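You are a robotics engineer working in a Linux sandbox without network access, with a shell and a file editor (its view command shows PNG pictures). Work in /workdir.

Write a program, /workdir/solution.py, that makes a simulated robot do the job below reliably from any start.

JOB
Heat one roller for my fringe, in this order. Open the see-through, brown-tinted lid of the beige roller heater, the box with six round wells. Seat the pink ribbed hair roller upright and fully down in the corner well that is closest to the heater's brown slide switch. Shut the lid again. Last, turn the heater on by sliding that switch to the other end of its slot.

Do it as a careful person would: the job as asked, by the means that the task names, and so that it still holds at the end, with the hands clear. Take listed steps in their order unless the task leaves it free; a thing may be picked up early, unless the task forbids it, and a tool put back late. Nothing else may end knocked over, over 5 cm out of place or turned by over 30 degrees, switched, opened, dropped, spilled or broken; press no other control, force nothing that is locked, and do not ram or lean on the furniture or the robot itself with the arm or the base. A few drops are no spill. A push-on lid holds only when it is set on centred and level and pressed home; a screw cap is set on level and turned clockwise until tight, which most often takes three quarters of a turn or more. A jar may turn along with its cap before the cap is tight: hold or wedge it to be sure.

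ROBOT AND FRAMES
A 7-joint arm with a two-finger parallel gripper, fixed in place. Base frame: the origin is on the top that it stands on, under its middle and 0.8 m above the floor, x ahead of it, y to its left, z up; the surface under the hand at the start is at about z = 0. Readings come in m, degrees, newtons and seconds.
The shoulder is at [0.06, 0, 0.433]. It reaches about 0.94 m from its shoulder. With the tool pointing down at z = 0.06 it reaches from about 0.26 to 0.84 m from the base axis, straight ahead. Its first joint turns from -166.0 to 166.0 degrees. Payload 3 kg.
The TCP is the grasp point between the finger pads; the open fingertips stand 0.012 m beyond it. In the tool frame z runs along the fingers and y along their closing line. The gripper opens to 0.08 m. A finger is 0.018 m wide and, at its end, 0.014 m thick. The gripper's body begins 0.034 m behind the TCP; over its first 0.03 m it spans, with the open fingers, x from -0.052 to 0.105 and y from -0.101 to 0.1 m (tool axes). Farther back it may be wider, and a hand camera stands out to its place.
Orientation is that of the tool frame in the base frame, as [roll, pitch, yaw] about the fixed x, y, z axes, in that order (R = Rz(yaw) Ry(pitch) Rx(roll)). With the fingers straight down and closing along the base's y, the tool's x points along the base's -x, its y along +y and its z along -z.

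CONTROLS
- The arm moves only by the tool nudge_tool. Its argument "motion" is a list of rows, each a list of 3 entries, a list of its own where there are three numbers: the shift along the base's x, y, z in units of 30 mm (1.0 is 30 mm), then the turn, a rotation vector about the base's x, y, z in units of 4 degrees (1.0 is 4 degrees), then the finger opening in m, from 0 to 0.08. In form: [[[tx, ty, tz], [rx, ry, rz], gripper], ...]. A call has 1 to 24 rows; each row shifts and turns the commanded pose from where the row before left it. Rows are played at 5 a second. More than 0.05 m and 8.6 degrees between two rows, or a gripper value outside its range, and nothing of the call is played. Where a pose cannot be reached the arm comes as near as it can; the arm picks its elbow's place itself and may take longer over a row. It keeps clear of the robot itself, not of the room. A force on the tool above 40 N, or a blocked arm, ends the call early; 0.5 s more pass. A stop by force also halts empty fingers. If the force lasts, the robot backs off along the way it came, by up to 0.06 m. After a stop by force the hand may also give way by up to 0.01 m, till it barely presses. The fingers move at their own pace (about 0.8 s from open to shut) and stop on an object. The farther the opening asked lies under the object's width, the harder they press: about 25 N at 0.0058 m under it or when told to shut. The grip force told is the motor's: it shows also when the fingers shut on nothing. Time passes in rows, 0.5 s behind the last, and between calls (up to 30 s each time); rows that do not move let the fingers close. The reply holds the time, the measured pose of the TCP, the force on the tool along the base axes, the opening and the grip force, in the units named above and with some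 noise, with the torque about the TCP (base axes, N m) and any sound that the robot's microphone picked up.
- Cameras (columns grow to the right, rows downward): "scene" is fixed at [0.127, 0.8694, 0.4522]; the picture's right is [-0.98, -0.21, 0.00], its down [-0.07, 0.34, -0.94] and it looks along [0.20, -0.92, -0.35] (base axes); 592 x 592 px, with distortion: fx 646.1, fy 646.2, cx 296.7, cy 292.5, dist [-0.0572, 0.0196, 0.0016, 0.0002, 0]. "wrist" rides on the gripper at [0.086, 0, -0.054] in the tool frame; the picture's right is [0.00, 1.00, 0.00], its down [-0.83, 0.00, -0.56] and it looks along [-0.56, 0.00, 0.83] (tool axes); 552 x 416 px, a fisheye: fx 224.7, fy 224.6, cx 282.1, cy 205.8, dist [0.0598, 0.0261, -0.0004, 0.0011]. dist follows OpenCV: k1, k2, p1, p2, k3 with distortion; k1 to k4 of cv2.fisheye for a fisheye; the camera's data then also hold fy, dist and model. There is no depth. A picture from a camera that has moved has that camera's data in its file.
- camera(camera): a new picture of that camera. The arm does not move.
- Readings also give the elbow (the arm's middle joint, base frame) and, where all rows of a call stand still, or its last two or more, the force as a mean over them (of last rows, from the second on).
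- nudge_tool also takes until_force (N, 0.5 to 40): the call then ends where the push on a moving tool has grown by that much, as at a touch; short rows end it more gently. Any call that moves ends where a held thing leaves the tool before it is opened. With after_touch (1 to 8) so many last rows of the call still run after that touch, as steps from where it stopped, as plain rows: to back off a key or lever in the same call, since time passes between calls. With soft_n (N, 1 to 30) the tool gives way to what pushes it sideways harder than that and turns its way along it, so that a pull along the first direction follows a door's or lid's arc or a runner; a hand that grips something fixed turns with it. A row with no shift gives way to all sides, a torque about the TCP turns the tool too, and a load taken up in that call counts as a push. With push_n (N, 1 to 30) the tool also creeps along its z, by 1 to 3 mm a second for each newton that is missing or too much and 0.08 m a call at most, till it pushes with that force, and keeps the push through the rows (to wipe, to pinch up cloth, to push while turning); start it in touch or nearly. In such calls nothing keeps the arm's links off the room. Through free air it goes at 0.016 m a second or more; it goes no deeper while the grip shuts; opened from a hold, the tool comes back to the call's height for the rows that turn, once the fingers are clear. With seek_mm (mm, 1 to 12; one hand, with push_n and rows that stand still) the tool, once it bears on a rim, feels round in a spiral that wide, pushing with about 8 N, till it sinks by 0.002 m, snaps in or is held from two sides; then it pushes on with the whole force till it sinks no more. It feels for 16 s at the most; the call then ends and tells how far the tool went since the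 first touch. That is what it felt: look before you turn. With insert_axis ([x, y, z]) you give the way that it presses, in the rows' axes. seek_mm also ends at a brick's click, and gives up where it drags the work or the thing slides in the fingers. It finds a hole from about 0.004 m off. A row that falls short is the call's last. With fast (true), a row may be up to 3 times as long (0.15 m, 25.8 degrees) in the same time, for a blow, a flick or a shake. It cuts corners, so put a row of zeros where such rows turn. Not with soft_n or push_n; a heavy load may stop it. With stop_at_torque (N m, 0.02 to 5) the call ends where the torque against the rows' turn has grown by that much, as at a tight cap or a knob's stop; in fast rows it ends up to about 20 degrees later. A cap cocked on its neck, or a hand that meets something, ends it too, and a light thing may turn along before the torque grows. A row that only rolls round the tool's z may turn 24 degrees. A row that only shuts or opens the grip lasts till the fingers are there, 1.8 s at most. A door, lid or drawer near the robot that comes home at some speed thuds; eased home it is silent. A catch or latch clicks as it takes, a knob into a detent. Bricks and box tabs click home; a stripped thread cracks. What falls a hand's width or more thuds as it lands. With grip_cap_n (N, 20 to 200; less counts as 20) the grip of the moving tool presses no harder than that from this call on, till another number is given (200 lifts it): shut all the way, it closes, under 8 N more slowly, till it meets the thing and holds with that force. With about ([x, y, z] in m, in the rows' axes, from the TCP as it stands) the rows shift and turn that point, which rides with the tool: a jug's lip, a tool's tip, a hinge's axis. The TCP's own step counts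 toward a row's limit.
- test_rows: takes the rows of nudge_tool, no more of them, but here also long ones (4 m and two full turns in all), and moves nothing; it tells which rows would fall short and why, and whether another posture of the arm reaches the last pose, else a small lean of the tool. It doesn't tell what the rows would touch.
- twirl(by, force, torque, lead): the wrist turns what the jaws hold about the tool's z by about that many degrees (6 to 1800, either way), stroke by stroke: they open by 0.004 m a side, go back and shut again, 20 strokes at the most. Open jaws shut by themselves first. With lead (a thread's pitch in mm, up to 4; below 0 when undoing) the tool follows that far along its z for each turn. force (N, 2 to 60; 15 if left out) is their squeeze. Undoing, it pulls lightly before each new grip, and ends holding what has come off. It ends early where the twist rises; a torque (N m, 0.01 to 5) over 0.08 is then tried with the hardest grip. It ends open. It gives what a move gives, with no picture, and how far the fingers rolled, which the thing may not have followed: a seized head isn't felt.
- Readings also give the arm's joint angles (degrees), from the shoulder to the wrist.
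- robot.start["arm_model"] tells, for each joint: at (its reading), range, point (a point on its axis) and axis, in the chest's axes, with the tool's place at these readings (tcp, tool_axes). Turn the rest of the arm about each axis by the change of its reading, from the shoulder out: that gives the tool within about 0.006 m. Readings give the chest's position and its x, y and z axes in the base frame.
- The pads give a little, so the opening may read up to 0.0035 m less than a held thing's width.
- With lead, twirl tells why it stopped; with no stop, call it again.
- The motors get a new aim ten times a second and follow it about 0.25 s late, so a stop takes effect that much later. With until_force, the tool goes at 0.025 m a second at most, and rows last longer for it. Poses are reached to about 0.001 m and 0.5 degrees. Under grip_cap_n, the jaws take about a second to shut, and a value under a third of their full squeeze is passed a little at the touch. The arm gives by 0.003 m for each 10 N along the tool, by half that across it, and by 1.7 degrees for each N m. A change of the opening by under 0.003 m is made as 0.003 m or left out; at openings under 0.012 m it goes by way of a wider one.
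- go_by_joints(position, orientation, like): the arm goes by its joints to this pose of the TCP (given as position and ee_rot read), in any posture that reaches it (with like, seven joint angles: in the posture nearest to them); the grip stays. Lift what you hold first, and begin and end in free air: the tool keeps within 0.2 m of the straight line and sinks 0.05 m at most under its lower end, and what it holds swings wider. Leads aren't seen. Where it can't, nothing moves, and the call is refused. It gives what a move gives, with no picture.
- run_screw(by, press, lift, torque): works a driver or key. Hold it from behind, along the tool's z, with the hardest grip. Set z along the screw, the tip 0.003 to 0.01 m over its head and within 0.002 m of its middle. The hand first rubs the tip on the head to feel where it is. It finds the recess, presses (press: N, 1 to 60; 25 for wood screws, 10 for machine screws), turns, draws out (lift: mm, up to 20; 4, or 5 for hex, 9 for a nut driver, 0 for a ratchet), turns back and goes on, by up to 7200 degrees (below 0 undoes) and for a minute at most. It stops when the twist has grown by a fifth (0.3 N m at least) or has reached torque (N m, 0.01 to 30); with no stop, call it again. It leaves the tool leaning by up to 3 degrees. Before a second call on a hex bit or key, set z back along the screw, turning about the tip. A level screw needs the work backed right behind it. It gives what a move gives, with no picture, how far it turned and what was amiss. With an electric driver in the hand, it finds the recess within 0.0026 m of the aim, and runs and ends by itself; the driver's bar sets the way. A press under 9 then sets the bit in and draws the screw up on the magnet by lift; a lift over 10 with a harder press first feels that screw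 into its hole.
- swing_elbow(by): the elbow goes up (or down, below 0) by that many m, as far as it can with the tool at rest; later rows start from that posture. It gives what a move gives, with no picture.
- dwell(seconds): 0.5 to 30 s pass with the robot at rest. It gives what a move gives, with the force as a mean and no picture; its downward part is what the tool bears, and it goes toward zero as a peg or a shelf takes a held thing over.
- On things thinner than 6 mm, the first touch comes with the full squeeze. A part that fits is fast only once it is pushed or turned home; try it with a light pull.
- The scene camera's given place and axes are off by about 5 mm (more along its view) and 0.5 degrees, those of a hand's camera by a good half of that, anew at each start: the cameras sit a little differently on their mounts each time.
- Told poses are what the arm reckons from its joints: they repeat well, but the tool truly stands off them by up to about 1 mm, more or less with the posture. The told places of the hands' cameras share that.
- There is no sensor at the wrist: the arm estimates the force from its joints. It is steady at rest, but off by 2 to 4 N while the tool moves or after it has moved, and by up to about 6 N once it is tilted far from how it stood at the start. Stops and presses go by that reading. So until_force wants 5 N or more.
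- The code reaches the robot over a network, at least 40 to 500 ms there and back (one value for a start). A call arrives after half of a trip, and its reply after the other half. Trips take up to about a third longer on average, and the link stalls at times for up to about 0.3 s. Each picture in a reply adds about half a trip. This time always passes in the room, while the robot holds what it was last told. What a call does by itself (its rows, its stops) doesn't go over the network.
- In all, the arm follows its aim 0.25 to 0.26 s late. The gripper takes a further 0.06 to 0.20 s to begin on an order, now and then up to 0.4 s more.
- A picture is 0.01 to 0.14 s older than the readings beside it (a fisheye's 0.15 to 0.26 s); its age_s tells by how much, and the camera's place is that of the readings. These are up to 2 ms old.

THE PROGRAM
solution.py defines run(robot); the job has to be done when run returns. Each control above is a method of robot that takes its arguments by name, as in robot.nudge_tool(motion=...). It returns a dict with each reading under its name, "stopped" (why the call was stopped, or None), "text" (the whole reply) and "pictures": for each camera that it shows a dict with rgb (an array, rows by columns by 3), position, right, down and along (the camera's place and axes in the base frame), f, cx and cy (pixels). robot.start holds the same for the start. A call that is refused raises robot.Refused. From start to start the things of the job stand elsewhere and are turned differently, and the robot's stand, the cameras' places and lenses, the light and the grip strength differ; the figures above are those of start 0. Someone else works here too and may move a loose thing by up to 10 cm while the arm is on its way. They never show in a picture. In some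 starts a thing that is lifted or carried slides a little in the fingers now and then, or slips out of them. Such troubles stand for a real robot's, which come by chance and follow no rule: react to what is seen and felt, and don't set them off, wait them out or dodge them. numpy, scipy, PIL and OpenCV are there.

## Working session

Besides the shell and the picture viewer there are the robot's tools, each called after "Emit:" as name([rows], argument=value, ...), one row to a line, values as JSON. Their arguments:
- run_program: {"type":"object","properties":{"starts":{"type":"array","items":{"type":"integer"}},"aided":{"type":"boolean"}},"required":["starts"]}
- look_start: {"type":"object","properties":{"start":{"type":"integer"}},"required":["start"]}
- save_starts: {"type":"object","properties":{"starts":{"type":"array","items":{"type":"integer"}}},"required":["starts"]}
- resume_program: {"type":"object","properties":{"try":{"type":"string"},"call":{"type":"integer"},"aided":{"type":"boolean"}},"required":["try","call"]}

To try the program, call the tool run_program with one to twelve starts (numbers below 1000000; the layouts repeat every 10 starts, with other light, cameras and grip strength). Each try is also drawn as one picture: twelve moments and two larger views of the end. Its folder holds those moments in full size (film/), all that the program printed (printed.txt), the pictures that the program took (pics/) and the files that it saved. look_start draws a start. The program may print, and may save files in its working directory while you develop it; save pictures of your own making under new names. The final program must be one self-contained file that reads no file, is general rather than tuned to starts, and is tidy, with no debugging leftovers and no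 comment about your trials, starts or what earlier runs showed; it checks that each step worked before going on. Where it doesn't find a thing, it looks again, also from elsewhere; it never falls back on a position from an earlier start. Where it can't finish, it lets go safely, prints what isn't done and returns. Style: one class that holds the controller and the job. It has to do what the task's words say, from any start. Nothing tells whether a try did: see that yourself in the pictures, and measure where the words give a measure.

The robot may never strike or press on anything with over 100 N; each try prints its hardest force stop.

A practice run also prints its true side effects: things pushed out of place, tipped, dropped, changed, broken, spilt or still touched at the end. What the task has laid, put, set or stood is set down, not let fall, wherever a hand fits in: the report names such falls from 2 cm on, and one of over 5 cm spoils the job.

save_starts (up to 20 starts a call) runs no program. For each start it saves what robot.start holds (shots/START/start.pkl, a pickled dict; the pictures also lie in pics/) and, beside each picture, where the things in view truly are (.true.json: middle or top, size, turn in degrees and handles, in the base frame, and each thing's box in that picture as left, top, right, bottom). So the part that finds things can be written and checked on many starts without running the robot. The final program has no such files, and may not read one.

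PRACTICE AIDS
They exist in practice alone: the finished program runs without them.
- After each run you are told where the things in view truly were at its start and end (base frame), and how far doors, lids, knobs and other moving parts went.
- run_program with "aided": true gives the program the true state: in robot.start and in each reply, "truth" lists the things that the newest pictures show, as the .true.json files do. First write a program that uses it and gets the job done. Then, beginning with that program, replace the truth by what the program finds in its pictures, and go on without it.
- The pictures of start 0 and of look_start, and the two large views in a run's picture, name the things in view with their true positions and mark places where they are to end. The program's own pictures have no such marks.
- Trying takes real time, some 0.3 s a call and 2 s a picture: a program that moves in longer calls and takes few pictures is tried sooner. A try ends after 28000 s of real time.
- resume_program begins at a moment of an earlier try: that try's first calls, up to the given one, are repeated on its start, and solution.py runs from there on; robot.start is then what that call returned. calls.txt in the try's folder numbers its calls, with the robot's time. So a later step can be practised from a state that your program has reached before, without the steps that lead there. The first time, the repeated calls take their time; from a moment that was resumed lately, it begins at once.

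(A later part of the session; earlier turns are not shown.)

```bash
cd /workdir && sed -n 1,420p job.py
```

```text
"""Heat one hair roller: open the heater's lid, seat the roller, shut the lid, switch on.

Poses are 4 x 4 matrices in the base frame. The heater's frame has its origin on the table under
the middle of the body, x to the right as seen from the front, y to the hinge and z up.
Things are found by their colour first and then measured by fitting their outlines to the edges
in the pictures of the wrist camera, whose mount is calibrated on the finger pads.
"""
from types import SimpleNamespace

import cv2
import numpy as np
from scipy.ndimage import gaussian_filter1d
from scipy.optimize import least_squares
from scipy.spatial.transform import Rotation

X, Y, Z = np.eye(3)

# The heater's shape, in its own frame (m).
BODY = ((-0.105, -0.0875, 0.0), (0.105, 0.0875, 0.056))
LEDGE_Z, LEDGE_BACK = 0.0537, -0.049
PLATE = (0.0436, 0.0816, -0.0756, -0.0597)
LAMPS = ((-0.0706, -0.0679, 0.0544), (-0.0506, -0.0679, 0.0544))
LAMP_RADIUS = 0.0037
KNOB = ((0.048, -0.0733, 0.05), (0.0595, -0.0621, 0.0652))
KNOB_TRAVEL = 0.018
WELLS = np.array([(x, y, 0.0531) for x in (-0.0616, 0, 0.0616) for y in (-0.0127, 0.047)])
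WELL_RADII = (0.019, 0.0224)
WELL_FLOOR = 0.03
HINGE = np.array([0, 0.0905, 0.0575])
LID = ((-0.1025, -0.0445, 0.0555), (0.1025, 0.0855, 0.1095))
TAB = ((-0.02, -0.043, 0.109), (0.02, -0.035, 0.126))
TAB_HOLD = np.array([0, -0.0405, 0.123])
LID_OPEN = 100

# The roller's shape (m).
ROLLER_RADIUS, BARREL_RADIUS, FOOT_RADIUS = 0.0162, 0.0147, 0.0158
ROLLER_HALF, CAP_LENGTH, FOOT_LENGTH = 0.0338, 0.0075, 0.003
UPRIGHT_HOLD, LEANING_HOLD = 0.011, 0.0162

# The finger pads, in the tool frame (m).
PAD_SIDE, PAD_THICK, PAD_BACK, PAD_TIP = 0.0094, 0.0096, -0.003, 0.0116
PAD_PIVOT = np.array([0.006, 0, 0.004])
WIDE = 0.08

# Heights of the TCP (m): to search from, and to pass over all that stands on the table.
SEARCH_HEIGHT, CRUISE = 0.33, 0.275

# How loosely a free roller's pose is guessed: x, y, z (m) and two tilts (radians).
LOOSE = (0.003, 0.003, 0.003, 0.1, 0.1)

# The share of the roller's outline that has to meet edges in the pictures.
GOOD_FIT = 0.58

# The grid of the height map, in the heater's frame.
MAP_CELL, MAP_CORNER, MAP_CELLS = 0.006, np.array([-0.51, -0.6]), 150


def unit(v):
    v = np.asarray(v, float)
    return v / np.maximum(np.linalg.norm(v, axis=-1, keepdims=True), 1e-12)


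def frame(shift=(0, 0, 0), turn=(0, 0, 0)):
    """The pose with this shift and this rotation vector (radians)."""
    pose = np.eye(4)
    pose[:3, :3] = cv2.Rodrigues(np.array(turn, float))[0]
    pose[:3, 3] = shift
    return pose


def turned(axis, degrees, about=(0, 0, 0)):
    return frame(about, np.radians(degrees) * axis) @ frame(-np.asarray(about, float))


def inverse(pose):
    return np.linalg.inv(pose)


def place(pose, points):
    return np.asarray(points, float) @ pose[:3, :3].T + pose[:3, 3]


def difference(start, end):
    """The shift and the rotation vector, in base axes, that lead from one pose to the other."""
    return end[:3, 3] - start[:3, 3], Rotation.from_matrix(end[:3, :3] @ start[:3, :3].T).as_rotvec()


def between(start, poses, step, turn=7.0):
    """The straight ways through the poses, cut into steps of at most step (m) and turn (degrees)."""
    way = []
    for end in poses:
        shift, spin = difference(start, end)
        count = int(np.ceil(max(np.linalg.norm(shift) / step, np.degrees(np.linalg.norm(spin)) / turn, 1)))
        for share in np.arange(1, count + 1) / count:
            pose = frame(turn=spin * share) @ start
            pose[:3, 3] = start[:3, 3] + shift * share
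            way.append(pose)
        start = end
    return way


def along(centre, axis):
    """A pose at this centre whose z is this axis."""
    axis = unit(axis) * (1 if axis[2] >= 0 else -1)
    return frame(centre, unit(np.cross(Z, axis)) * np.arccos(min(axis[2], 1.0)))


def slant(axis):
    """The angle of an axis to the vertical, in degrees."""
    return np.degrees(np.arccos(min(abs(axis[2]), 1.0)))


def grid(*ranges):
    return np.stack(np.meshgrid(*ranges, indexing="ij"), -1).reshape(-1, len(ranges))


# An edge is an array of samples: each has a point, the tangent there and the outward direction.

def line_edge(start, end, count, outward):
    points = np.linspace(start, end, count)
    return np.stack(np.broadcast_arrays(points, unit(np.subtract(end, start)), outward), 1)


def ring_edge(centre, radius, count, sense=1):
    angles = np.linspace(0, 2 * np.pi, count, endpoint=False)[:, None]
    spokes = np.cos(angles) * X + np.sin(angles) * Y
    return np.stack([centre + radius * spokes, np.cross(Z, spokes), sense * spokes], 1)


def outline(core, face_a, face_b, rounding, eye):
    """The samples of a rounded edge between two faces that lie on the outline seen from the eye."""
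    sight = eye - core[:, 0]
    outward = unit(np.cross(core[:, 1], sight))
    outward *= np.sign((outward * (face_a + face_b)).sum(1))[:, None]
    seen = (face_a * sight).sum(1) * (face_b * sight).sum(1) < 0
    return np.stack([core[:, 0] + rounding * outward, core[:, 1], outward], 1)[seen]


def box_outline(box, rounding, count, eye):
    middle, half = np.mean(box, 0), np.subtract(box[1], box[0]) / 2 - rounding
    edges = []
    for run, first, second in ((X, Y, Z), (Y, Z, X), (Z, X, Y)):
        for a, b in grid((-1, 1), (-1, 1)):
            corner = middle + half * (a * first + b * second)
            core = line_edge(corner - 0.85 * half * run, corner + 0.85 * half * run, count, first)
            edges.append(outline(core, a * first, b * second, rounding, eye))
    return np.concatenate(edges)


def roller_outline(eye):
    """The outline of the roller, whose z points to its cap."""
    edges = []
    for end, radius, rounding in ((1, ROLLER_RADIUS, 0.0014), (-1, FOOT_RADIUS, 0.0003)):
        core = ring_edge(end * (ROLLER_HALF - rounding) * Z, radius - rounding, 40)
        edges.append(outline(core, core[:, 2], end * Z, rounding, eye))
    distance = max(np.hypot(*eye[:2]), 0.02)
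    low, high = FOOT_LENGTH - ROLLER_HALF, ROLLER_HALF - CAP_LENGTH
    hidden_low, hidden_high = (0.001 + 0.007 * abs(eye[2] - z) / distance for z in (low, high))
    for radius, start, end, count in ((BARREL_RADIUS, low + hidden_low, high - hidden_high, 8),
                                      (ROLLER_RADIUS, high + 0.001, ROLLER_HALF - 0.003, 3)):
        for side in (-1, 1):
            angle = np.arctan2(eye[1], eye[0]) + side * np.arccos(radius / distance)
            spoke = np.cos(angle) * X + np.sin(angle) * Y
            if start < end:
                edges.append(line_edge(radius * spoke + start * Z, radius * spoke + end * Z, count, spoke))
    return np.concatenate(edges)


def knob_outline(eye):
    """The sides of the knob's top, where they are seen against the bright ledge."""
    (left, front, _), (right, back, top) = KNOB
    edges = np.concatenate([line_edge((x, front + 0.001, top - 0.001), (x, back - 0.001, top - 0.001), 8, outward)
                            for x, outward in ((left, -X), (right, X))])
    behind = edges[:, 0, 1] + (edges[:, 0, 1] - eye[1]) * (top - LEDGE_Z) / (eye[2] - top)
    return edges[(behind > PLATE[3] + 0.0005) & (behind < LEDGE_BACK)]


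def lid_outline(eye):
    return np.concatenate([box_outline(LID, 0.003, 12, eye), box_outline(TAB, 0.003, 10, eye)])


def ledge_edges(_eye):
    """The rims of the switch plate and of the lamps; the outward side is the brighter one."""
    left, right, front, back = PLATE
    z = LEDGE_Z
    return np.concatenate([
        line_edge((left + 0.002, front, z), (right - 0.002, front, z), 10, -Y),
        line_edge((left + 0.002, back, z), (right - 0.002, back, z), 6, Y),
        line_edge((left, front + 0.002, z), (left, back - 0.002, z), 4, -X),
        line_edge((right, front + 0.002, z), (right, back - 0.002, z), 4, X),
        *(ring_edge(lamp, LAMP_RADIUS, 8) for lamp in LAMPS)])


def well_edges(_eye):
    """Both sides of the wells' bright rims."""
    return np.concatenate([ring_edge(well, radius, 16, sense)
                           for well in WELLS for radius, sense in zip(WELL_RADII, (1, -1))])


def pad_edges(opening):
    """The rims of the black finger pads, in the tool frame."""
    edges = []
    for side in (-1, 1):
        inner, outer, joint = (side * (opening / 2 + d) for d in (0.0025, 0.0065, PAD_THICK))
        edges += [line_edge((PAD_SIDE, joint, -0.001), (PAD_SIDE, joint, 0.009), 7, side * Y),
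                  line_edge((PAD_SIDE, inner, PAD_TIP), (PAD_SIDE, outer, PAD_TIP), 4, Z),
                  line_edge((-PAD_SIDE, inner, PAD_BACK), (-PAD_SIDE, outer, PAD_BACK), 3, -X)]
    return np.concatenate(edges)


def hand_underside(opening):
    """Points on the side of the hand that faces the work, in the tool frame."""
    def block(xs, ys, z):
        return grid(np.arange(xs[0], xs[1] + 0.001, 0.01), np.arange(ys[0], ys[1] + 0.001, 0.01), [z])

    fingers = [grid((-0.01, 0, 0.01), side * (opening / 2 + np.array(widths)), [z]) for side in (-1, 1)
               for widths, z in (((0.002, 0.008, 0.014), PAD_TIP), ((0.022, 0.03), -0.016))]
    body = [block((-0.025, 0.025), (-0.105, 0.105), -0.036), block((-0.052, -0.032), (-0.03, 0.03), -0.042)]
    camera = [block((0.035, 0.065), (-0.01, 0.01), -0.06), block((0.075, 0.105), (-0.015, 0.015), -0.034)]
    wrist = [ring_edge(z * Z, 0.055, 24)[:, 0] for z in (-0.12, -0.16, -0.2)]
    return np.concatenate(fingers + body + camera + wrist)


def project(view, points):
    """The pixels of points that are given in the camera's frame."""
    x, y, z = np.moveaxis(points, -1, 0)
    k = view.dist
    if view.fisheye:
        radius = np.hypot(x, y) + 1e-12
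        angle = np.minimum(np.arctan2(radius, z), 1.6)
        square = angle * angle
        gain = angle * (1 + square * (k[0] + square * (k[1] + square * (k[2] + square * k[3])))) / radius
        u, v = x * gain, y * gain
    else:
        a, b = (np.clip(c / np.maximum(z, 1e-6), -1.2, 1.2) for c in (x, y))
        square = a * a + b * b
        gain = 1 + square * (k[0] + square * (k[1] + square * k[4]))
        u = a * gain + 2 * k[2] * a * b + k[3] * (square + 2 * a * a)
        v = b * gain + 2 * k[3] * a * b + k[2] * (square + 2 * b * b)
    return np.stack([u, v], -1) * view.focal + view.centre


def sample(image, pixels):
    """The image's values at these pixels; zero outside of it."""
    flat = pixels.reshape(-1, 2).astype(np.float32)
    padded = np.concatenate([flat, np.zeros((1024 - len(flat) % 1024, 2), np.float32)]).reshape(-1, 1024, 2)
    values = cv2.remap(image, padded, None, cv2.INTER_LINEAR).reshape(-1, *image.shape[2:])
    return values[:len(flat)].reshape(*pixels.shape[:-1], *image.shape[2:])


def edge_pixels(view, pose, edges):
    """The pixels of an edge whose frame has this pose in the camera's, and its outward normals."""
    at, ahead, outside = (project(view, place(pose, edges[:, 0] + 1e-4 * step))
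                          for step in (0, edges[:, 1], edges[:, 2]))
    normals = unit((ahead - at)[:, ::-1] * (1, -1))
    return at, normals * np.sign(((outside - at) * normals).sum(1))[:, None]


def find_steps(image, pixels, normals, reach):
    """How far along each normal the image rises most steeply, and how steep it is there."""
    offsets = np.arange(-reach - 2, reach + 2.01, 0.5)
    lines = pixels[:, None] + normals[:, None] * offsets[:, None]
    sideways = (normals[:, ::-1] * (1, -1))[:, None]
    profile = np.mean([sample(image, lines + s * sideways) for s in (-1, 0, 1)], 0)
    slope = 2 * gaussian_filter1d(profile, 1.4, axis=1, order=1)
    if slope.ndim == 3:
        shade = slope.mean(2)
        slope = np.sqrt(shade ** 2 + 6 * ((slope - shade[..., None]) ** 2).sum(2))
    peak = np.argmax(slope[:, 4:-4], 1) + 4
    before, top, after = (slope[np.arange(len(peak)), peak + d] for d in (-1, 0, 1))
    real = (top >= before) & (top >= after)
    finer = 0.25 * (before - after) / np.minimum(before - 2 * top + after, -1e-9)
    return offsets[peak] + finer * real, top * real


class RollerHeaterJob:
    """The robot's controller and the job that it does."""

    def __init__(self, robot):
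        self.robot = robot
        self.state = robot.start
        self.opening = WIDE
        arm, chest = robot.start["arm_model"], np.array(robot.start["chest position"])
        self.joint_zero = np.array(arm["at"], float)
        self.joint_range = np.array(arm["range"], float)
        self.joint_points = np.array(arm["point"]) + chest
        self.joint_axes = unit(arm["axis"])
        self.tool_zero = frame(np.add(arm["tcp"], chest), Rotation.from_matrix(np.transpose(arm["tool_axes"])).as_rotvec())
        self.camera_in_tool = inverse(self.tool) @ self.told_pose(robot.start["pictures"]["wrist"])
        self.mount = np.eye(4)
        self.heater = None
        self.lid_angle = 0.0
        self.table_views = []
        self.heights = None
        self.taken_at = None
        self.knob_goal = None

    # ------------------------------------------------------------------ the arm

    @property
    def tool(self):
        turn = Rotation.from_euler("xyz", self.state["ee_rot"], degrees=True)
        return frame(self.state["position"], turn.as_rotvec())

    @property
    def joints(self):
        return np.array(self.state["joint angles"], float)

    @property
    def width(self):
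        return self.state["gripper_width"]

    @property
    def force(self):
        return np.array(self.state["force"])

    def rows(self, start, way):
        """The rows of motion that make the steps from start along the way."""
        steps = (difference(before, pose) for before, pose in zip([start] + way, way))
        return [[(shift / 0.03).tolist(), (np.degrees(spin) / 4).tolist(), self.opening] for shift, spin in steps]

    def play(self, start, way, **options):
        """Make the steps from start along the way; False if the robot stopped early."""
        rows = self.rows(start, way)
        for first in range(0, len(rows), 24):
            self.state = self.robot.nudge_tool(motion=rows[first:first + 24], **options)
            if self.state["stopped"]:
                return False
        return True

    def route(self, poses, step, turn=7.0):
        """The steps from here through the poses; a wide turn goes the way round that the wrist allows."""
        start, stops = self.tool, []
        for end in poses:
            swing = 0 if self.heater is None else self.yaw_of(end) - self.yaw_of(start)
            if abs(swing) > 120:
                stops.append(frame(difference(start, end)[0] / 2) @ turned(Z, swing / 2, start[:3, 3]) @ start)
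            stops.append(end)
            start = end
        return between(self.tool, stops, step, turn)

    def move(self, *poses, step=0.03, **options):
        """Move through the poses, unless that would strain the arm; False if the robot stopped early."""
        way = self.route(poses, step)
        if self.margin(self.joints, way) < min(0, self.margin(self.joints, [self.tool])) - 12:
            raise RuntimeError("the arm has no room for a move")
        return self.play(self.tool, way, **options)

    def can_follow(self, *poses):
        """Whether the robot itself expects to get through the poses from its present posture."""
        rows = self.rows(self.tool, self.route(poses, 0.15, 45))
        return "would fall short" not in self.robot.test_rows(motion=rows[:24])

    def travel(self, *poses, step=0.03):
        """Move through free air and make sure that the hand arrives."""
        for _ in range(2):
            if not self.move(*poses, step=step):
                raise RuntimeError(f"the arm was stopped on its way ({self.state['stopped']})")
            shift, spin = difference(self.tool, poses[-1])
            if np.linalg.norm(shift) < 0.004 and np.linalg.norm(spin) < 0.03:
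                return
            poses = poses[-1:]
        raise RuntimeError("the arm does not reach a pose that it needs")

    def rise(self, height):
        """Go straight up, unless the TCP is that high already."""
        if self.tool[2, 3] < height - 0.005:
            self.travel(frame((height - self.tool[2, 3]) * Z) @ self.tool)

    def trim(self, pose):
        """Take out what is left of the error at the end of a move."""
        for _ in range(2):
            if np.linalg.norm(difference(self.tool, pose)[0]) > 0.0005:
                self.move(pose)

    def set_jaws(self, opening, squeeze=25):
        self.opening = opening
        self.play(self.tool, [self.tool] * 2, grip_cap_n=squeeze)

    def kinematics(self, joints):
        """The tool's pose, its Jacobian and the joints' places at these joint angles."""
        link, points, axes = np.eye(4), [], []
        for point, axis, angle in zip(self.joint_points, self.joint_axes, joints - self.joint_zero):
            points.append(place(link, point))
            axes.append(link[:3, :3] @ axis)
            link = link @ turned(axis, angle, point)
        pose = link @ self.tool_zero
        return pose, np.hstack([np.cross(axes, pose[:3, 3] - points), axes]).T, np.array(points)

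    def joints_for(self, pose, joints):
        """The joint angles at a near pose, found as the robot finds them: by the least motion."""
        for _ in range(2):
            reached, jacobian, _ = self.kinematics(joints)
            error = np.concatenate(difference(reached, pose))
            joints = joints + np.degrees(jacobian.T @ np.linalg.solve(jacobian @ jacobian.T + 1e-6 * np.eye(6), error))
        return joints

    def margin(self, joints, way):
        """How many degrees of room the joints keep along the way, from this posture on."""
        least = 25.0
        for pose in way:
            before, joints = joints, self.joints_for(pose, joints)
            room = np.minimum(joints - self.joint_range[:, 0], self.joint_range[:, 1] - joints)
            room[3] *= 2
            least = min(least, room.min(), 45 - np.abs(joints - before).max())
            if self.heater is not None:
                elbow = place(inverse(self.heater), self.kinematics(joints)[2][3])
                least = min(least, 200 * (HINGE[1] - elbow[1]), 200 * (elbow[2] - 0.45))
            if least < -20:
                break
        return least

    def swing(self, joints, sense):
        """The postures that the elbow passes as it swings one way while the tool stands still."""
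        pose, jacobian, _ = self.kinematics(joints)
        heading = np.linalg.svd(jacobian)[2][-1] * sense
        postures = []
        while len(postures) < 50:
            free = np.linalg.svd(self.kinematics(joints)[1])[2][-1]
            heading = free * np.sign(free @ heading)
```

```bash
cd /workdir && sed -n 420,860p job.py
```

```text
            heading = free * np.sign(free @ heading)
            joints = self.joints_for(pose, joints + 8 * heading)
            if np.any(joints < self.joint_range[:, 0]) or np.any(joints > self.joint_range[:, 1]):
                break
            postures.append(joints)
        return postures

    def limber(self, *poses, least=-20):
        """In free air: swing the elbow to where the arm follows the coming poses with most room.

        Where no swing gives the least room that is asked for, the arm stays and the answer is False.
        """
        way = self.route(poses, 0.02, 6)
        best, chain = self.margin(self.joints, way) + 3, []
        for sense in (1, -1) if best <= 18 else ():
            postures = self.swing(self.joints, sense)
            for count in range(2, len(postures) + 1, 2):
                worth = self.margin(postures[count - 1], way) - 0.1 * count
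                if worth > best:
                    best, chain = worth, postures[:count]
        if best < least:
            return False
        pose, joints = self.tool, self.joints
        angles = Rotation.from_matrix(pose[:3, :3]).as_euler("xyz", degrees=True)
        for posture, following in zip(chain, chain[1:] + [None]):
            if following is not None:
                midway = self.kinematics((joints + following) / 2)[0]
                if np.linalg.norm(difference(pose, midway)[0]) < 0.008:
                    continue
            try:
                self.state = self.robot.go_by_joints(position=pose[:3, 3].tolist(), orientation=angles.tolist(),
                                                     like=posture.tolist())
            except self.robot.Refused:
                break
            joints = posture
        return self.margin(self.joints, way) >= least - 3

    def hand_at(self, point, tilt=0.0, yaw=0.0, own=(0, 0, 0)):
        """The tool's pose that has this point of its own on a point of the heater's frame.

        The fingers point down and close along the heater's x, with the camera in front;
        tilt leans the hand to the front and yaw turns it about the vertical.
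        """
        down = turned(unit(X - Y), 180)
        return self.heater @ frame(point) @ turned(Z, yaw) @ turned(X, tilt) @ down @ inverse(frame(own))

    def yaw_of(self, hand):
        """The hand's yaw in the heater's frame, in the range that the wrist covers."""
        across = self.heater[:3, :3].T @ hand[:3, 1]
        return (np.degrees(np.arctan2(-across[1], -across[0])) + 90) % 360 - 90

    # ------------------------------------------------------------------ the cameras

    @staticmethod
    def told_pose(picture):
        axes = np.transpose([picture["right"], picture["down"], picture["along"]])
        return frame(picture["position"], Rotation.from_matrix(axes).as_rotvec())

    def view_of(self, picture):
        """A picture with its camera, its channels and the mask of where it shows the room."""
        rgb = picture["rgb"].astype(np.float32)
        view = SimpleNamespace(
            told=self.told_pose(picture), fisheye=picture["model"] == "fisheye", dist=np.array(picture["dist"]),
            focal=np.array([picture["f"], picture["fy"]]), centre=np.array([picture["cx"], picture["cy"]]),
            opening=self.width, clear=np.ones(rgb.shape[:2], np.float32))
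        view.clear[:3] = view.clear[-3:] = view.clear[:, :3] = view.clear[:, -3:] = 0
        if view.fisheye:
            self.mask_hand(view)
        room = view.clear > 0
        view.colour = rgb / np.median(rgb[room], 0).clip(8).astype(np.float32)
        view.grey = view.colour @ np.float32([0.2, 0.5, 0.3])
        red, green, blue = np.moveaxis(np.log(cv2.GaussianBlur(view.colour, (0, 0), 0.8) + 0.08), 2, 0)
        view.shade, view.warm, view.pink = (red + green + blue) / 3, red - blue, red + blue - 2 * green
        view.pink -= np.median(view.pink[room])
        view.not_pink = -view.pink
        return view

    def mask_hand(self, view):
        rows, columns = np.indices(view.clear.shape)
        view.clear[np.hypot(columns - view.centre[0], rows - view.centre[1]) > 1.19 * view.focal[0]] = 0
        to_camera = inverse(self.camera_in_tool @ self.mount)
        body = project(view, place(to_camera, np.linspace((0.021, -0.12, -0.032), (0.021, 0.12, -0.032), 20)))
        cv2.fillPoly(view.clear, [np.int32(np.vstack([body, [(2000, 2000), (-2000, 2000)]]))], 0)
        view.with_fingers = view.clear.copy()
        for side in (-1, 1):
            tip = grid((-0.011, 0.011), side * (view.opening / 2 + np.array([-0.001, 0.016])), (-0.005, 0.0135))
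            root = grid((-0.013, 0.013), side * (view.opening / 2 + np.array([0.002, 0.029])), (-0.036, -0.017))
            for part in (tip, np.vstack([tip[::2], root])):
                self.mask_out(view, project(view, place(to_camera, part)))

    @staticmethod
    def mask_out(view, pixels):
        cv2.fillConvexPoly(view.clear, cv2.convexHull(np.int32(np.round(pixels))), 0)

    def look(self, camera="wrist"):
        """A new view, taken once the arm has come to rest."""
        self.state = self.robot.dwell(seconds=0.5)
        return self.view_of(self.robot.camera(camera=camera)["pictures"][camera])

    def to_camera(self, view):
        """The transform from the base frame to the camera's."""
        return inverse(view.told @ self.mount if view.fisheye else view.told)

    def pixels(self, view, points):
        return project(view, place(self.to_camera(view), points))

    def fit(self, sightings, spread, reaches):
        """Fit parameters, expected at zero within their spread, so that edges meet the pictures'.

        sightings(parameters) lists (view, pose in the camera's frame, edges(eye), channel, mask).
        Returns the parameters and, for each sighting, how many of its samples found their edge
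        and how many were in sight.
        """
        spread = np.asarray(spread, float)
        scaled = np.zeros(len(spread))
        for reach in reaches:
            targets = []
            for view, pose, shape, channel, masked in sightings(scaled * spread):
                edges = shape(inverse(pose)[:3, 3])
                pixels, normals = edge_pixels(view, pose, edges)
                seen = sample(view.clear, pixels) > (0.99 if masked else -1)
                offsets, steepness = find_steps(getattr(view, channel), pixels[seen], normals[seen], reach)
                targets.append((edges[seen, 0], pixels[seen] + offsets[:, None] * normals[seen], normals[seen],
                                np.clip(steepness / 0.04 - 0.25, 0, 1)))

            def misses(values):
                return [((project(view, place(pose, points)) - found) * normals).sum(1)
                        for (view, pose, *_), (points, found, normals, _) in zip(sightings(values * spread), targets)]

            weights = np.concatenate([target[3] for target in targets]) / max(0.4, reach / 5)
            scaled = least_squares(lambda values: np.concatenate([np.concatenate(misses(values)) * weights, values]),
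                                   scaled, loss="cauchy", max_nfev=8).x
        support = [(np.sum((np.abs(miss) < 1) & (target[3] > 0.2)), len(miss))
                   for miss, target in zip(misses(scaled), targets)]
        return scaled * spread, np.array(support)

    @staticmethod
    def contrast(view, pose, shape, channel, limit, masked=True):
        """How much the channel rises outward across a shape's edges, summed over them."""
        pixels, normals = edge_pixels(view, pose, shape(inverse(pose)[:3, 3]))
        image = getattr(view, channel)
        rise = np.clip((sample(image, pixels + 2 * normals) - sample(image, pixels - 2 * normals)) / limit, -1, 1)
        return np.sum(rise * (sample(view.clear, pixels) > 0.99) if masked else rise)

    def calibrate_on_pads(self, views):
        """Find where the wrist camera sits, to a millimetre, from where it sees the finger pads."""
        def worth(shift):
            pose = inverse(self.camera_in_tool @ frame(shift))
            return sum(self.contrast(view, pose, lambda _: pad_edges(view.opening), "grey", 0.8, False) for view in views)

        best = np.zeros(3)
        for reach, step in ((0.009, 0.0015), (0.001, 0.0005)):
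            steps = np.arange(-reach, reach + step / 2, step)
            best = max(best + grid(steps, steps, steps), key=worth)
        self.mount = frame(best)

    # ------------------------------------------------------------------ finding the heater

    def spot_lid(self, views):
        """The places on the table, best first, that show the lid's tint and are about its size."""
        axis = np.arange(-0.9, 0.9, 0.01)
        cells = grid(axis, axis, [0.085])
        total, count = np.zeros((2, len(axis), len(axis)), np.float32)
        for view in views:
            pixels = self.pixels(view, cells)
            pink, seen = sample(view.pink, pixels), sample(view.clear, pixels)
            total += (seen * np.clip(pink / 0.08 - 0.6, 0, 1) * (pink < 0.42)).reshape(total.shape)
            count += seen.reshape(total.shape)
        tint = total / np.maximum(count, 0.7 + 0.2 * len(views))
        worth = (cv2.GaussianBlur(tint, (0, 0), 4.5) - 0.7 * cv2.GaussianBlur(tint, (0, 0), 14)).ravel()
        distance = np.linalg.norm(cells[:, :2], axis=1)
        worth[(distance < 0.3) | (distance > 0.8) | (cells[:, 0] < -0.1)] = 0
        spots = []
        while len(spots) < 3 and worth.max() > 0.1:
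            spots.append(cells[np.argmax(worth)] * (1, 1, 0))
            worth[np.linalg.norm(cells[:, :2] - spots[-1][:2], axis=1) < 0.15] = 0
        return spots

    def match_ledge(self, view, spot):
        """The heater's pose near this spot, from the pattern of plate and lamps on its bright ledge."""
        cell = 0.002
        xs, ys = np.arange(-0.098, 0.099, cell), np.arange(-0.082, -0.051, cell)
        x, y = np.meshgrid(xs, ys, indexing="ij")
        dark = (x > PLATE[0]) & (x < PLATE[1]) & (y > PLATE[2]) & (y < PLATE[3])
        lamps = np.any([np.hypot(x - lamp[0], y - lamp[1]) < LAMP_RADIUS for lamp in LAMPS], 0)
        pattern = cv2.GaussianBlur(np.float32(~(dark | lamps)), (0, 0), 0.8)
        halves = (slice(0, len(xs) // 2), slice(len(xs) // 2, len(xs)))
        axis = np.arange(-0.24, 0.24, cell)
        cells = grid(axis, axis, [LEDGE_Z]).reshape(len(axis), len(axis), 3)
        best, pose = 0.55, None
        for yaw in range(0, 360, 3):
            plane = frame(spot) @ turned(Z, yaw)
            flat = cv2.GaussianBlur(sample(view.grey, self.pixels(view, place(plane, cells))), (0, 0), 0.7)
            match = cv2.matchTemplate(flat, pattern, cv2.TM_CCOEFF_NORMED)
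            match += sum(cv2.matchTemplate(flat, pattern[half], cv2.TM_CCOEFF_NORMED)[half.start:][:len(match)]
                         for half in halves)
            i, j = np.unravel_index(np.argmax(match), match.shape)
            if match[i, j] / 3 > best:
                best, pose = match[i, j] / 3, plane @ frame((axis[i] - xs[0], axis[j] - ys[0], 0))
        return pose

    def fit_heater(self, views, guess, calibrate=False):
        """Measure the heater's pose, and with calibrate the camera's mount too; True if it fits."""
        shapes = [ledge_edges, well_edges] if self.lid_angle > 60 else [ledge_edges]

        def poses(values):
            mount = self.mount @ frame(values[4:7], values[7:]) if calibrate else self.mount
            return guess @ frame(values[:3] - guess[2, 3] * Z, values[3] * Z), mount

        def sightings(values):
            heater, mount = poses(values)
            seen = [(view, inverse(view.told @ mount) @ heater, shape, "grey", True) for view in views for shape in shapes]
            return seen + [(view, inverse(self.camera_in_tool @ mount), lambda _, v=view: pad_edges(v.opening), "grey", False)
                           for view in views if calibrate]

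        spread = [0.004, 0.004, 0.0005, 0.03] + [0.002, 0.002, 0.002, 0.005, 0.005, 0.005] * calibrate
        values, support = self.fit(sightings, spread, (5, 3, 2, 1.5))
        found, sought = support[:len(views) * len(shapes)].reshape(len(views), -1, 2).sum(1).T
        if found[-1] < 16 or np.any(found < 0.55 * sought):
            return False
        self.heater, self.mount = poses(values)
        return True

    def places_to_search(self, views):
        """The spots that look like the lid in the views so far, then those that the scene camera faces."""
        camera = self.told_pose(self.robot.start["pictures"]["scene"])
        faced = camera[:3, 3] - camera[:3, 2] * (camera[2, 3] - 0.1) / camera[2, 2]
        others = [(faced - back * unit(camera[:3, 2] * (1, 1, 0))) * (1, 1, 0) for back in (0.1, 0.2)]
        tried = []
        for _ in range(6):
            fresh = [spot for spot in self.spot_lid(views) + others
                     if all(np.linalg.norm(spot - other) > 0.04 for other in tried)]
            if fresh:
                tried.append(fresh[0])
                yield fresh[0]

    def find_heater(self):
        """Look the table over for the heater, and calibrate the camera on it from several places."""
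        self.heater, self.opening = None, WIDE
        self.rise(SEARCH_HEIGHT)
        views = [self.look("scene"), self.look()]
        self.calibrate_on_pads(views[1:])
        for spot in self.places_to_search(views):
            above = frame(spot + SEARCH_HEIGHT * Z) @ turned(Y, 180)
            self.limber(above)
            self.move(above)
            views.append(self.look())
            self.calibrate_on_pads(views[1:][-2:])
            guess = self.match_ledge(views[-1], spot)
            if guess is not None and self.fit_heater(views[-1:], guess):
                self.survey(views[-1])
                return
        raise RuntimeError("the roller heater was not found")

    def survey(self, first):
        """Make sure of the heater from two more places, and refine the camera's mount on all three views."""
        views = [first]
        points = ((-0.02, -0.1, 0.3), (0, -0.03, 0.19))
        self.limber(*map(self.hand_at, points))
        for point in points:
            self.travel(self.hand_at(point))
            views.append(self.look())
            if not self.fit_heater(views[-1:], self.heater):
                raise RuntimeError("what looked like the roller heater was not seen again")
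        self.fit_heater(views, self.heater, calibrate=True)

    def track_heater(self, view=None):
        """Measure the heater anew from here, or from above if it has moved; gives the view used."""
        for attempt in range(3):
            view = view or self.look()
            if self.fit_heater([view], self.heater):
                return view
            guess = self.match_ledge(view, self.heater[:3, 3])
            if guess is not None and self.fit_heater([view], guess):
                return view
            view = None
            self.rise(CRUISE)
            self.travel(self.hand_at((0, -0.04 * (1 + attempt), CRUISE)))
        raise RuntimeError("the roller heater was lost from sight")

    def measure_lid(self, view):
        """The lid's angle in degrees, or None if the view does not show it."""
        def pose(angle):
            return self.to_camera(view) @ self.heater @ turned(X, -angle, HINGE)

        rough = max(np.arange(-1, 103, 0.5), key=lambda a: self.contrast(view, pose(a), lid_outline, "not_pink", 0.12))
        values, support = self.fit(lambda v: [(view, pose(rough + v[0]), lid_outline, "colour", True)], [1], (3, 2))
        return rough + values[0] if support[0, 0] >= 10 else None

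    def measure_knob(self, view):
        """How far the switch's knob stands from the left end of its slot."""
        def pose(slide):
            return self.to_camera(view) @ self.heater @ frame(slide * X)

        rough = max(np.arange(-0.002, KNOB_TRAVEL + 0.003, 0.0005),
                    key=lambda s: self.contrast(view, pose(s), knob_outline, "not_pink", 0.3))
        values, support = self.fit(lambda v: [(view, pose(rough + v[0]), knob_outline, "colour", True)], [0.001], (2, 1.5))
        return rough + values[0] if support[0, 0] >= 6 else None

    # ------------------------------------------------------------------ finding the roller

    def roller_likeness(self, view, centres, axes):
        """For each pose: how well pink fills the roller's outline and ends at it (1 at best)."""
        likeness = np.clip((view.pink - 0.2) / 0.15, 0, 1)
        sight = unit(centres - inverse(self.to_camera(view))[:3, 3])
        across = unit(np.cross(axes, sight) + 1e-6 * X)
        ahead = np.cross(sight, across)
        bulge = ROLLER_RADIUS * np.abs((axes * sight).sum(1, keepdims=True))

        def mean_of(points):
            pixels = self.pixels(view, np.array(points))
            seen = sample(view.clear, pixels)
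            return (sample(likeness, pixels) * seen).sum(0) / np.maximum(seen.sum(0), 1), seen.mean(0)

        def sides(gap):
            return [centres + axes * t + across * s * (ROLLER_RADIUS + gap)
                    for t in (-0.028, -0.014, 0, 0.014, 0.028) for s in (-1, 1)]

        def ends(gap):
            return [centres + e * (axes * ROLLER_HALF + ahead * (bulge * np.sqrt(1 - s * s) + gap)) + across * s * ROLLER_RADIUS
                    for e in (-1, 1) for s in (-0.5, 0, 0.5)]

        inside, seen = mean_of(sides(-0.003) + sides(-0.012) + ends(-0.002) + ends(-0.005))
        outside = mean_of(sides(0.001) + sides(0.004))[0] + mean_of(ends(0.002) + ends(0.005))[0]
        return inside - outside / 2, seen > 0.7

    def fit_roller(self, views, guess, spread):
        """The roller's pose measured from a guess (spread: of x, y, z and two tilts), and how well it fits."""
        def shown(eye):
            edges = roller_outline(eye)
            points = place(inverse(self.heater) @ guess, edges[:, 0])
            return edges[np.any(np.abs(points[:, :2]) > BODY[1][:2], 1) | (points[:, 2] > LEDGE_Z + 0.003)]

        def refined(start, channel, reaches):
            def pose(values):
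                return start @ frame(values[:3], (*values[3:], 0))

            values, support = self.fit(
                lambda v: [(view, self.to_camera(view) @ pose(v), shown, channel, True) for view in views], spread, reaches)
            found, sought = support.sum(0)
            return pose(values), found / max(sought, 25)

        by_colour = refined(guess, "not_pink", (6, 4))[0]
        return max((refined(start, "colour", reaches) for start in (guess, by_colour)
                    for reaches in ((2, 1.5), (7, 4, 2, 1.5))), key=lambda fitted: fitted[1])

    def cap_first(self, views, pose):
        """The pose of a roller that does not stand, with its z to the cap: the longer of its two collars."""
        longer = 0
        for view in views:
            in_camera = self.to_camera(view) @ pose
            across = unit(np.cross(Z, inverse(in_camera)[:3, 3]))
            edges = np.concatenate([line_edge(FOOT_RADIUS * side + 0.024 * end, FOOT_RADIUS * side + 0.029 * end, 6, side)
                                    for end in (Z, -Z) for side in (across, -across)])
            pixels, normals = edge_pixels(view, in_camera, edges)
            if sample(view.clear, pixels).min() > 0.99:
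                longer += find_steps(view.colour, pixels, normals, 2.5)[0].clip(-1.5, 1.5) @ np.sign(edges[:, 0, 2])
        return pose @ turned(X, 180) if longer < 0 and slant(pose[:3, 2]) > 50 else pose

    def locate_roller(self, views, near):
        """The pose of the roller, wherever it stands or lies about a place, from several views."""
        axis = np.arange(-0.35, 0.35, 0.005)
        centres = grid(near[0] + axis, near[1] + axis, np.arange(0.0165, 0.1, 0.0058))
        depths = []
        for view in views:
            points = place(self.to_camera(view), centres)
            core = cv2.distanceTransform(np.uint8((view.pink > 0.27) & (view.clear > 0)), cv2.DIST_L2, 3)
            depths.append(sample(core, project(view, points)) * np.linalg.norm(points, axis=1) / view.focal[0])
        votes = np.clip(np.array(depths) / ROLLER_RADIUS - 0.4, 0, 0.6).sum(0)
        axes = np.concatenate([[Z]] + [np.cos(tilt) * Z + ring_edge(0, np.sin(tilt), count)[:kept, 0] for tilt, count, kept
                                       in zip(np.radians((22, 45, 68, 90)), (8, 12, 18, 24), (8, 12, 18, 12))])
        for _ in range(3):
            if votes.max() < 0.5:
                return None
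            about = np.flatnonzero(np.linalg.norm(centres - centres[np.argmax(votes)], axis=1) < 0.045)
            best = about[np.argsort(-votes[about])[:250]]
            votes[about] = 0
            tried = np.repeat(centres[best], len(axes), 0), np.tile(axes, (len(best), 1))
            likeness = np.array([np.prod(self.roller_likeness(view, *tried), 0) for view in views])
            best = np.argmax(np.clip(likeness - 0.3, 0, 1).sum(0))
            clear = [view for view, like in zip(views, likeness[:, best]) if like > 0.5]
            if len(clear) > 1:
                pose = self.fit_roller(clear, along(tried[0][best], tried[1][best]), LOOSE)[0]
                pose, share = self.fit_roller(clear, self.cap_first(clear, pose), LOOSE)
                if share > GOOD_FIT:
                    return pose
        return None

    def roller_in_hand(self, view, expected):
        """The held roller's pose in the tool frame, or None; it may have slid from where it is expected."""
        view = SimpleNamespace(**{**vars(view), "clear": view.with_fingers})
        tool = view.told @ inverse(self.camera_in_tool)
        angles = np.radians(np.arange(-90, 90, 4))[:, None]
        axes = np.sin(angles) * X + np.cos(angles) * Z
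        centres = grid(np.arange(-0.04, 0.041, 0.002), [0], np.arange(-0.004, 0.045, 0.002))
        centres, axes = np.repeat(centres, len(axes), 0), np.tile(axes, (len(centres), 1))
        likeness = np.prod(self.roller_likeness(view, place(tool, centres), axes @ tool[:3, :3].T), 0)
        best = np.argmax(likeness)
        if likeness[best] < 0.55:
            return None
        axis = axes[best] * np.sign(axes[best] @ expected[:3, 2] + 1e-6)
        found = frame(centres[best], np.arctan2(axis[0], axis[2]) * Y)
        kept = frame(expected[:3, 3] * (1, 0, 1), np.arctan2(expected[0, 2], expected[2, 2]) * Y)
        fits = [self.fit_roller([view], tool @ kept, (0.001, 0.0005, 0.001, 0.005, 0.015)),
                self.fit_roller([view], tool @ found, (0.003, 0.001, 0.003, 0.01, 0.06))]
        pose, share = fits[int(fits[1][1] > fits[0][1] + 0.04)]
        return inverse(tool) @ pose if share > GOOD_FIT else None

    def map_heights(self, roller):
        """How high things may stand, in the heater's frame: up to where some view sees bare table behind."""
        axis = np.arange(MAP_CELLS) * MAP_CELL
        cells = grid(MAP_CORNER[0] + axis, MAP_CORNER[1] + axis, [0])
        bare = []
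        for view in self.table_views[-10:]:
            tones = np.dstack([view.shade, view.warm, view.pink])
            pixels = self.pixels(view, place(self.heater, cells[cells[:, 1] < BODY[0][1]]))
            tones -= np.median(sample(tones, pixels)[sample(view.clear, pixels) > 0.99], 0)
            like = np.all((tones > (-0.7, -0.08, -0.08)) & (tones < (0.3, 0.08, 0.08)), 2)
            bare.append((view, cv2.erode(view.clear * like, np.ones((3, 3)))))
        heights, solid = np.zeros(len(cells)), np.arange(len(cells))
        for height in np.arange(0.005, 0.25, 0.01):
            points = place(self.heater, cells[solid] + height * Z)
            solid = solid[np.max([sample(mask, self.pixels(view, points)) for view, mask in bare], 0) < 0.5]
            heights[solid] = height
        own = place(inverse(self.heater) @ roller, np.outer(np.linspace(-0.025, 0.025, 6), Z))
        heights[np.linalg.norm(cells[:, None, :2] - own[:, :2], axis=2).min(1) < 0.032] = 0
        x, y = np.abs(cells[:, 0]), cells[:, 1]
        heights[(x < BODY[1][0] + 0.03) & (y > BODY[0][1] - 0.02) & (y < HINGE[1])] = 0
        heights[(x < BODY[1][0]) & (y > BODY[0][1])] = BODY[1][2]
        heights[np.linalg.norm(cells[:, :2] - np.mean(KNOB, 0)[:2], axis=1) < 0.009] = KNOB[1][2]
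        heights[(x < BODY[1][0]) & (y > HINGE[1] - 0.005)] = 0.2
        self.heights = cv2.dilate(np.float32(heights).reshape(MAP_CELLS, MAP_CELLS), np.ones((3, 3)))

    def height_at(self, points):
        return sample(self.heights, (points[:, 1::-1] - MAP_CORNER[::-1]) / MAP_CELL)

    def crowding(self, hand, opening):
        """How deep the hand at this pose dips into the height map, summed over its underside (m)."""
        points = place(inverse(self.heater) @ hand, hand_underside(opening))
        return np.clip(self.height_at(points) - points[:, 2], 0, 0.06).sum()
```

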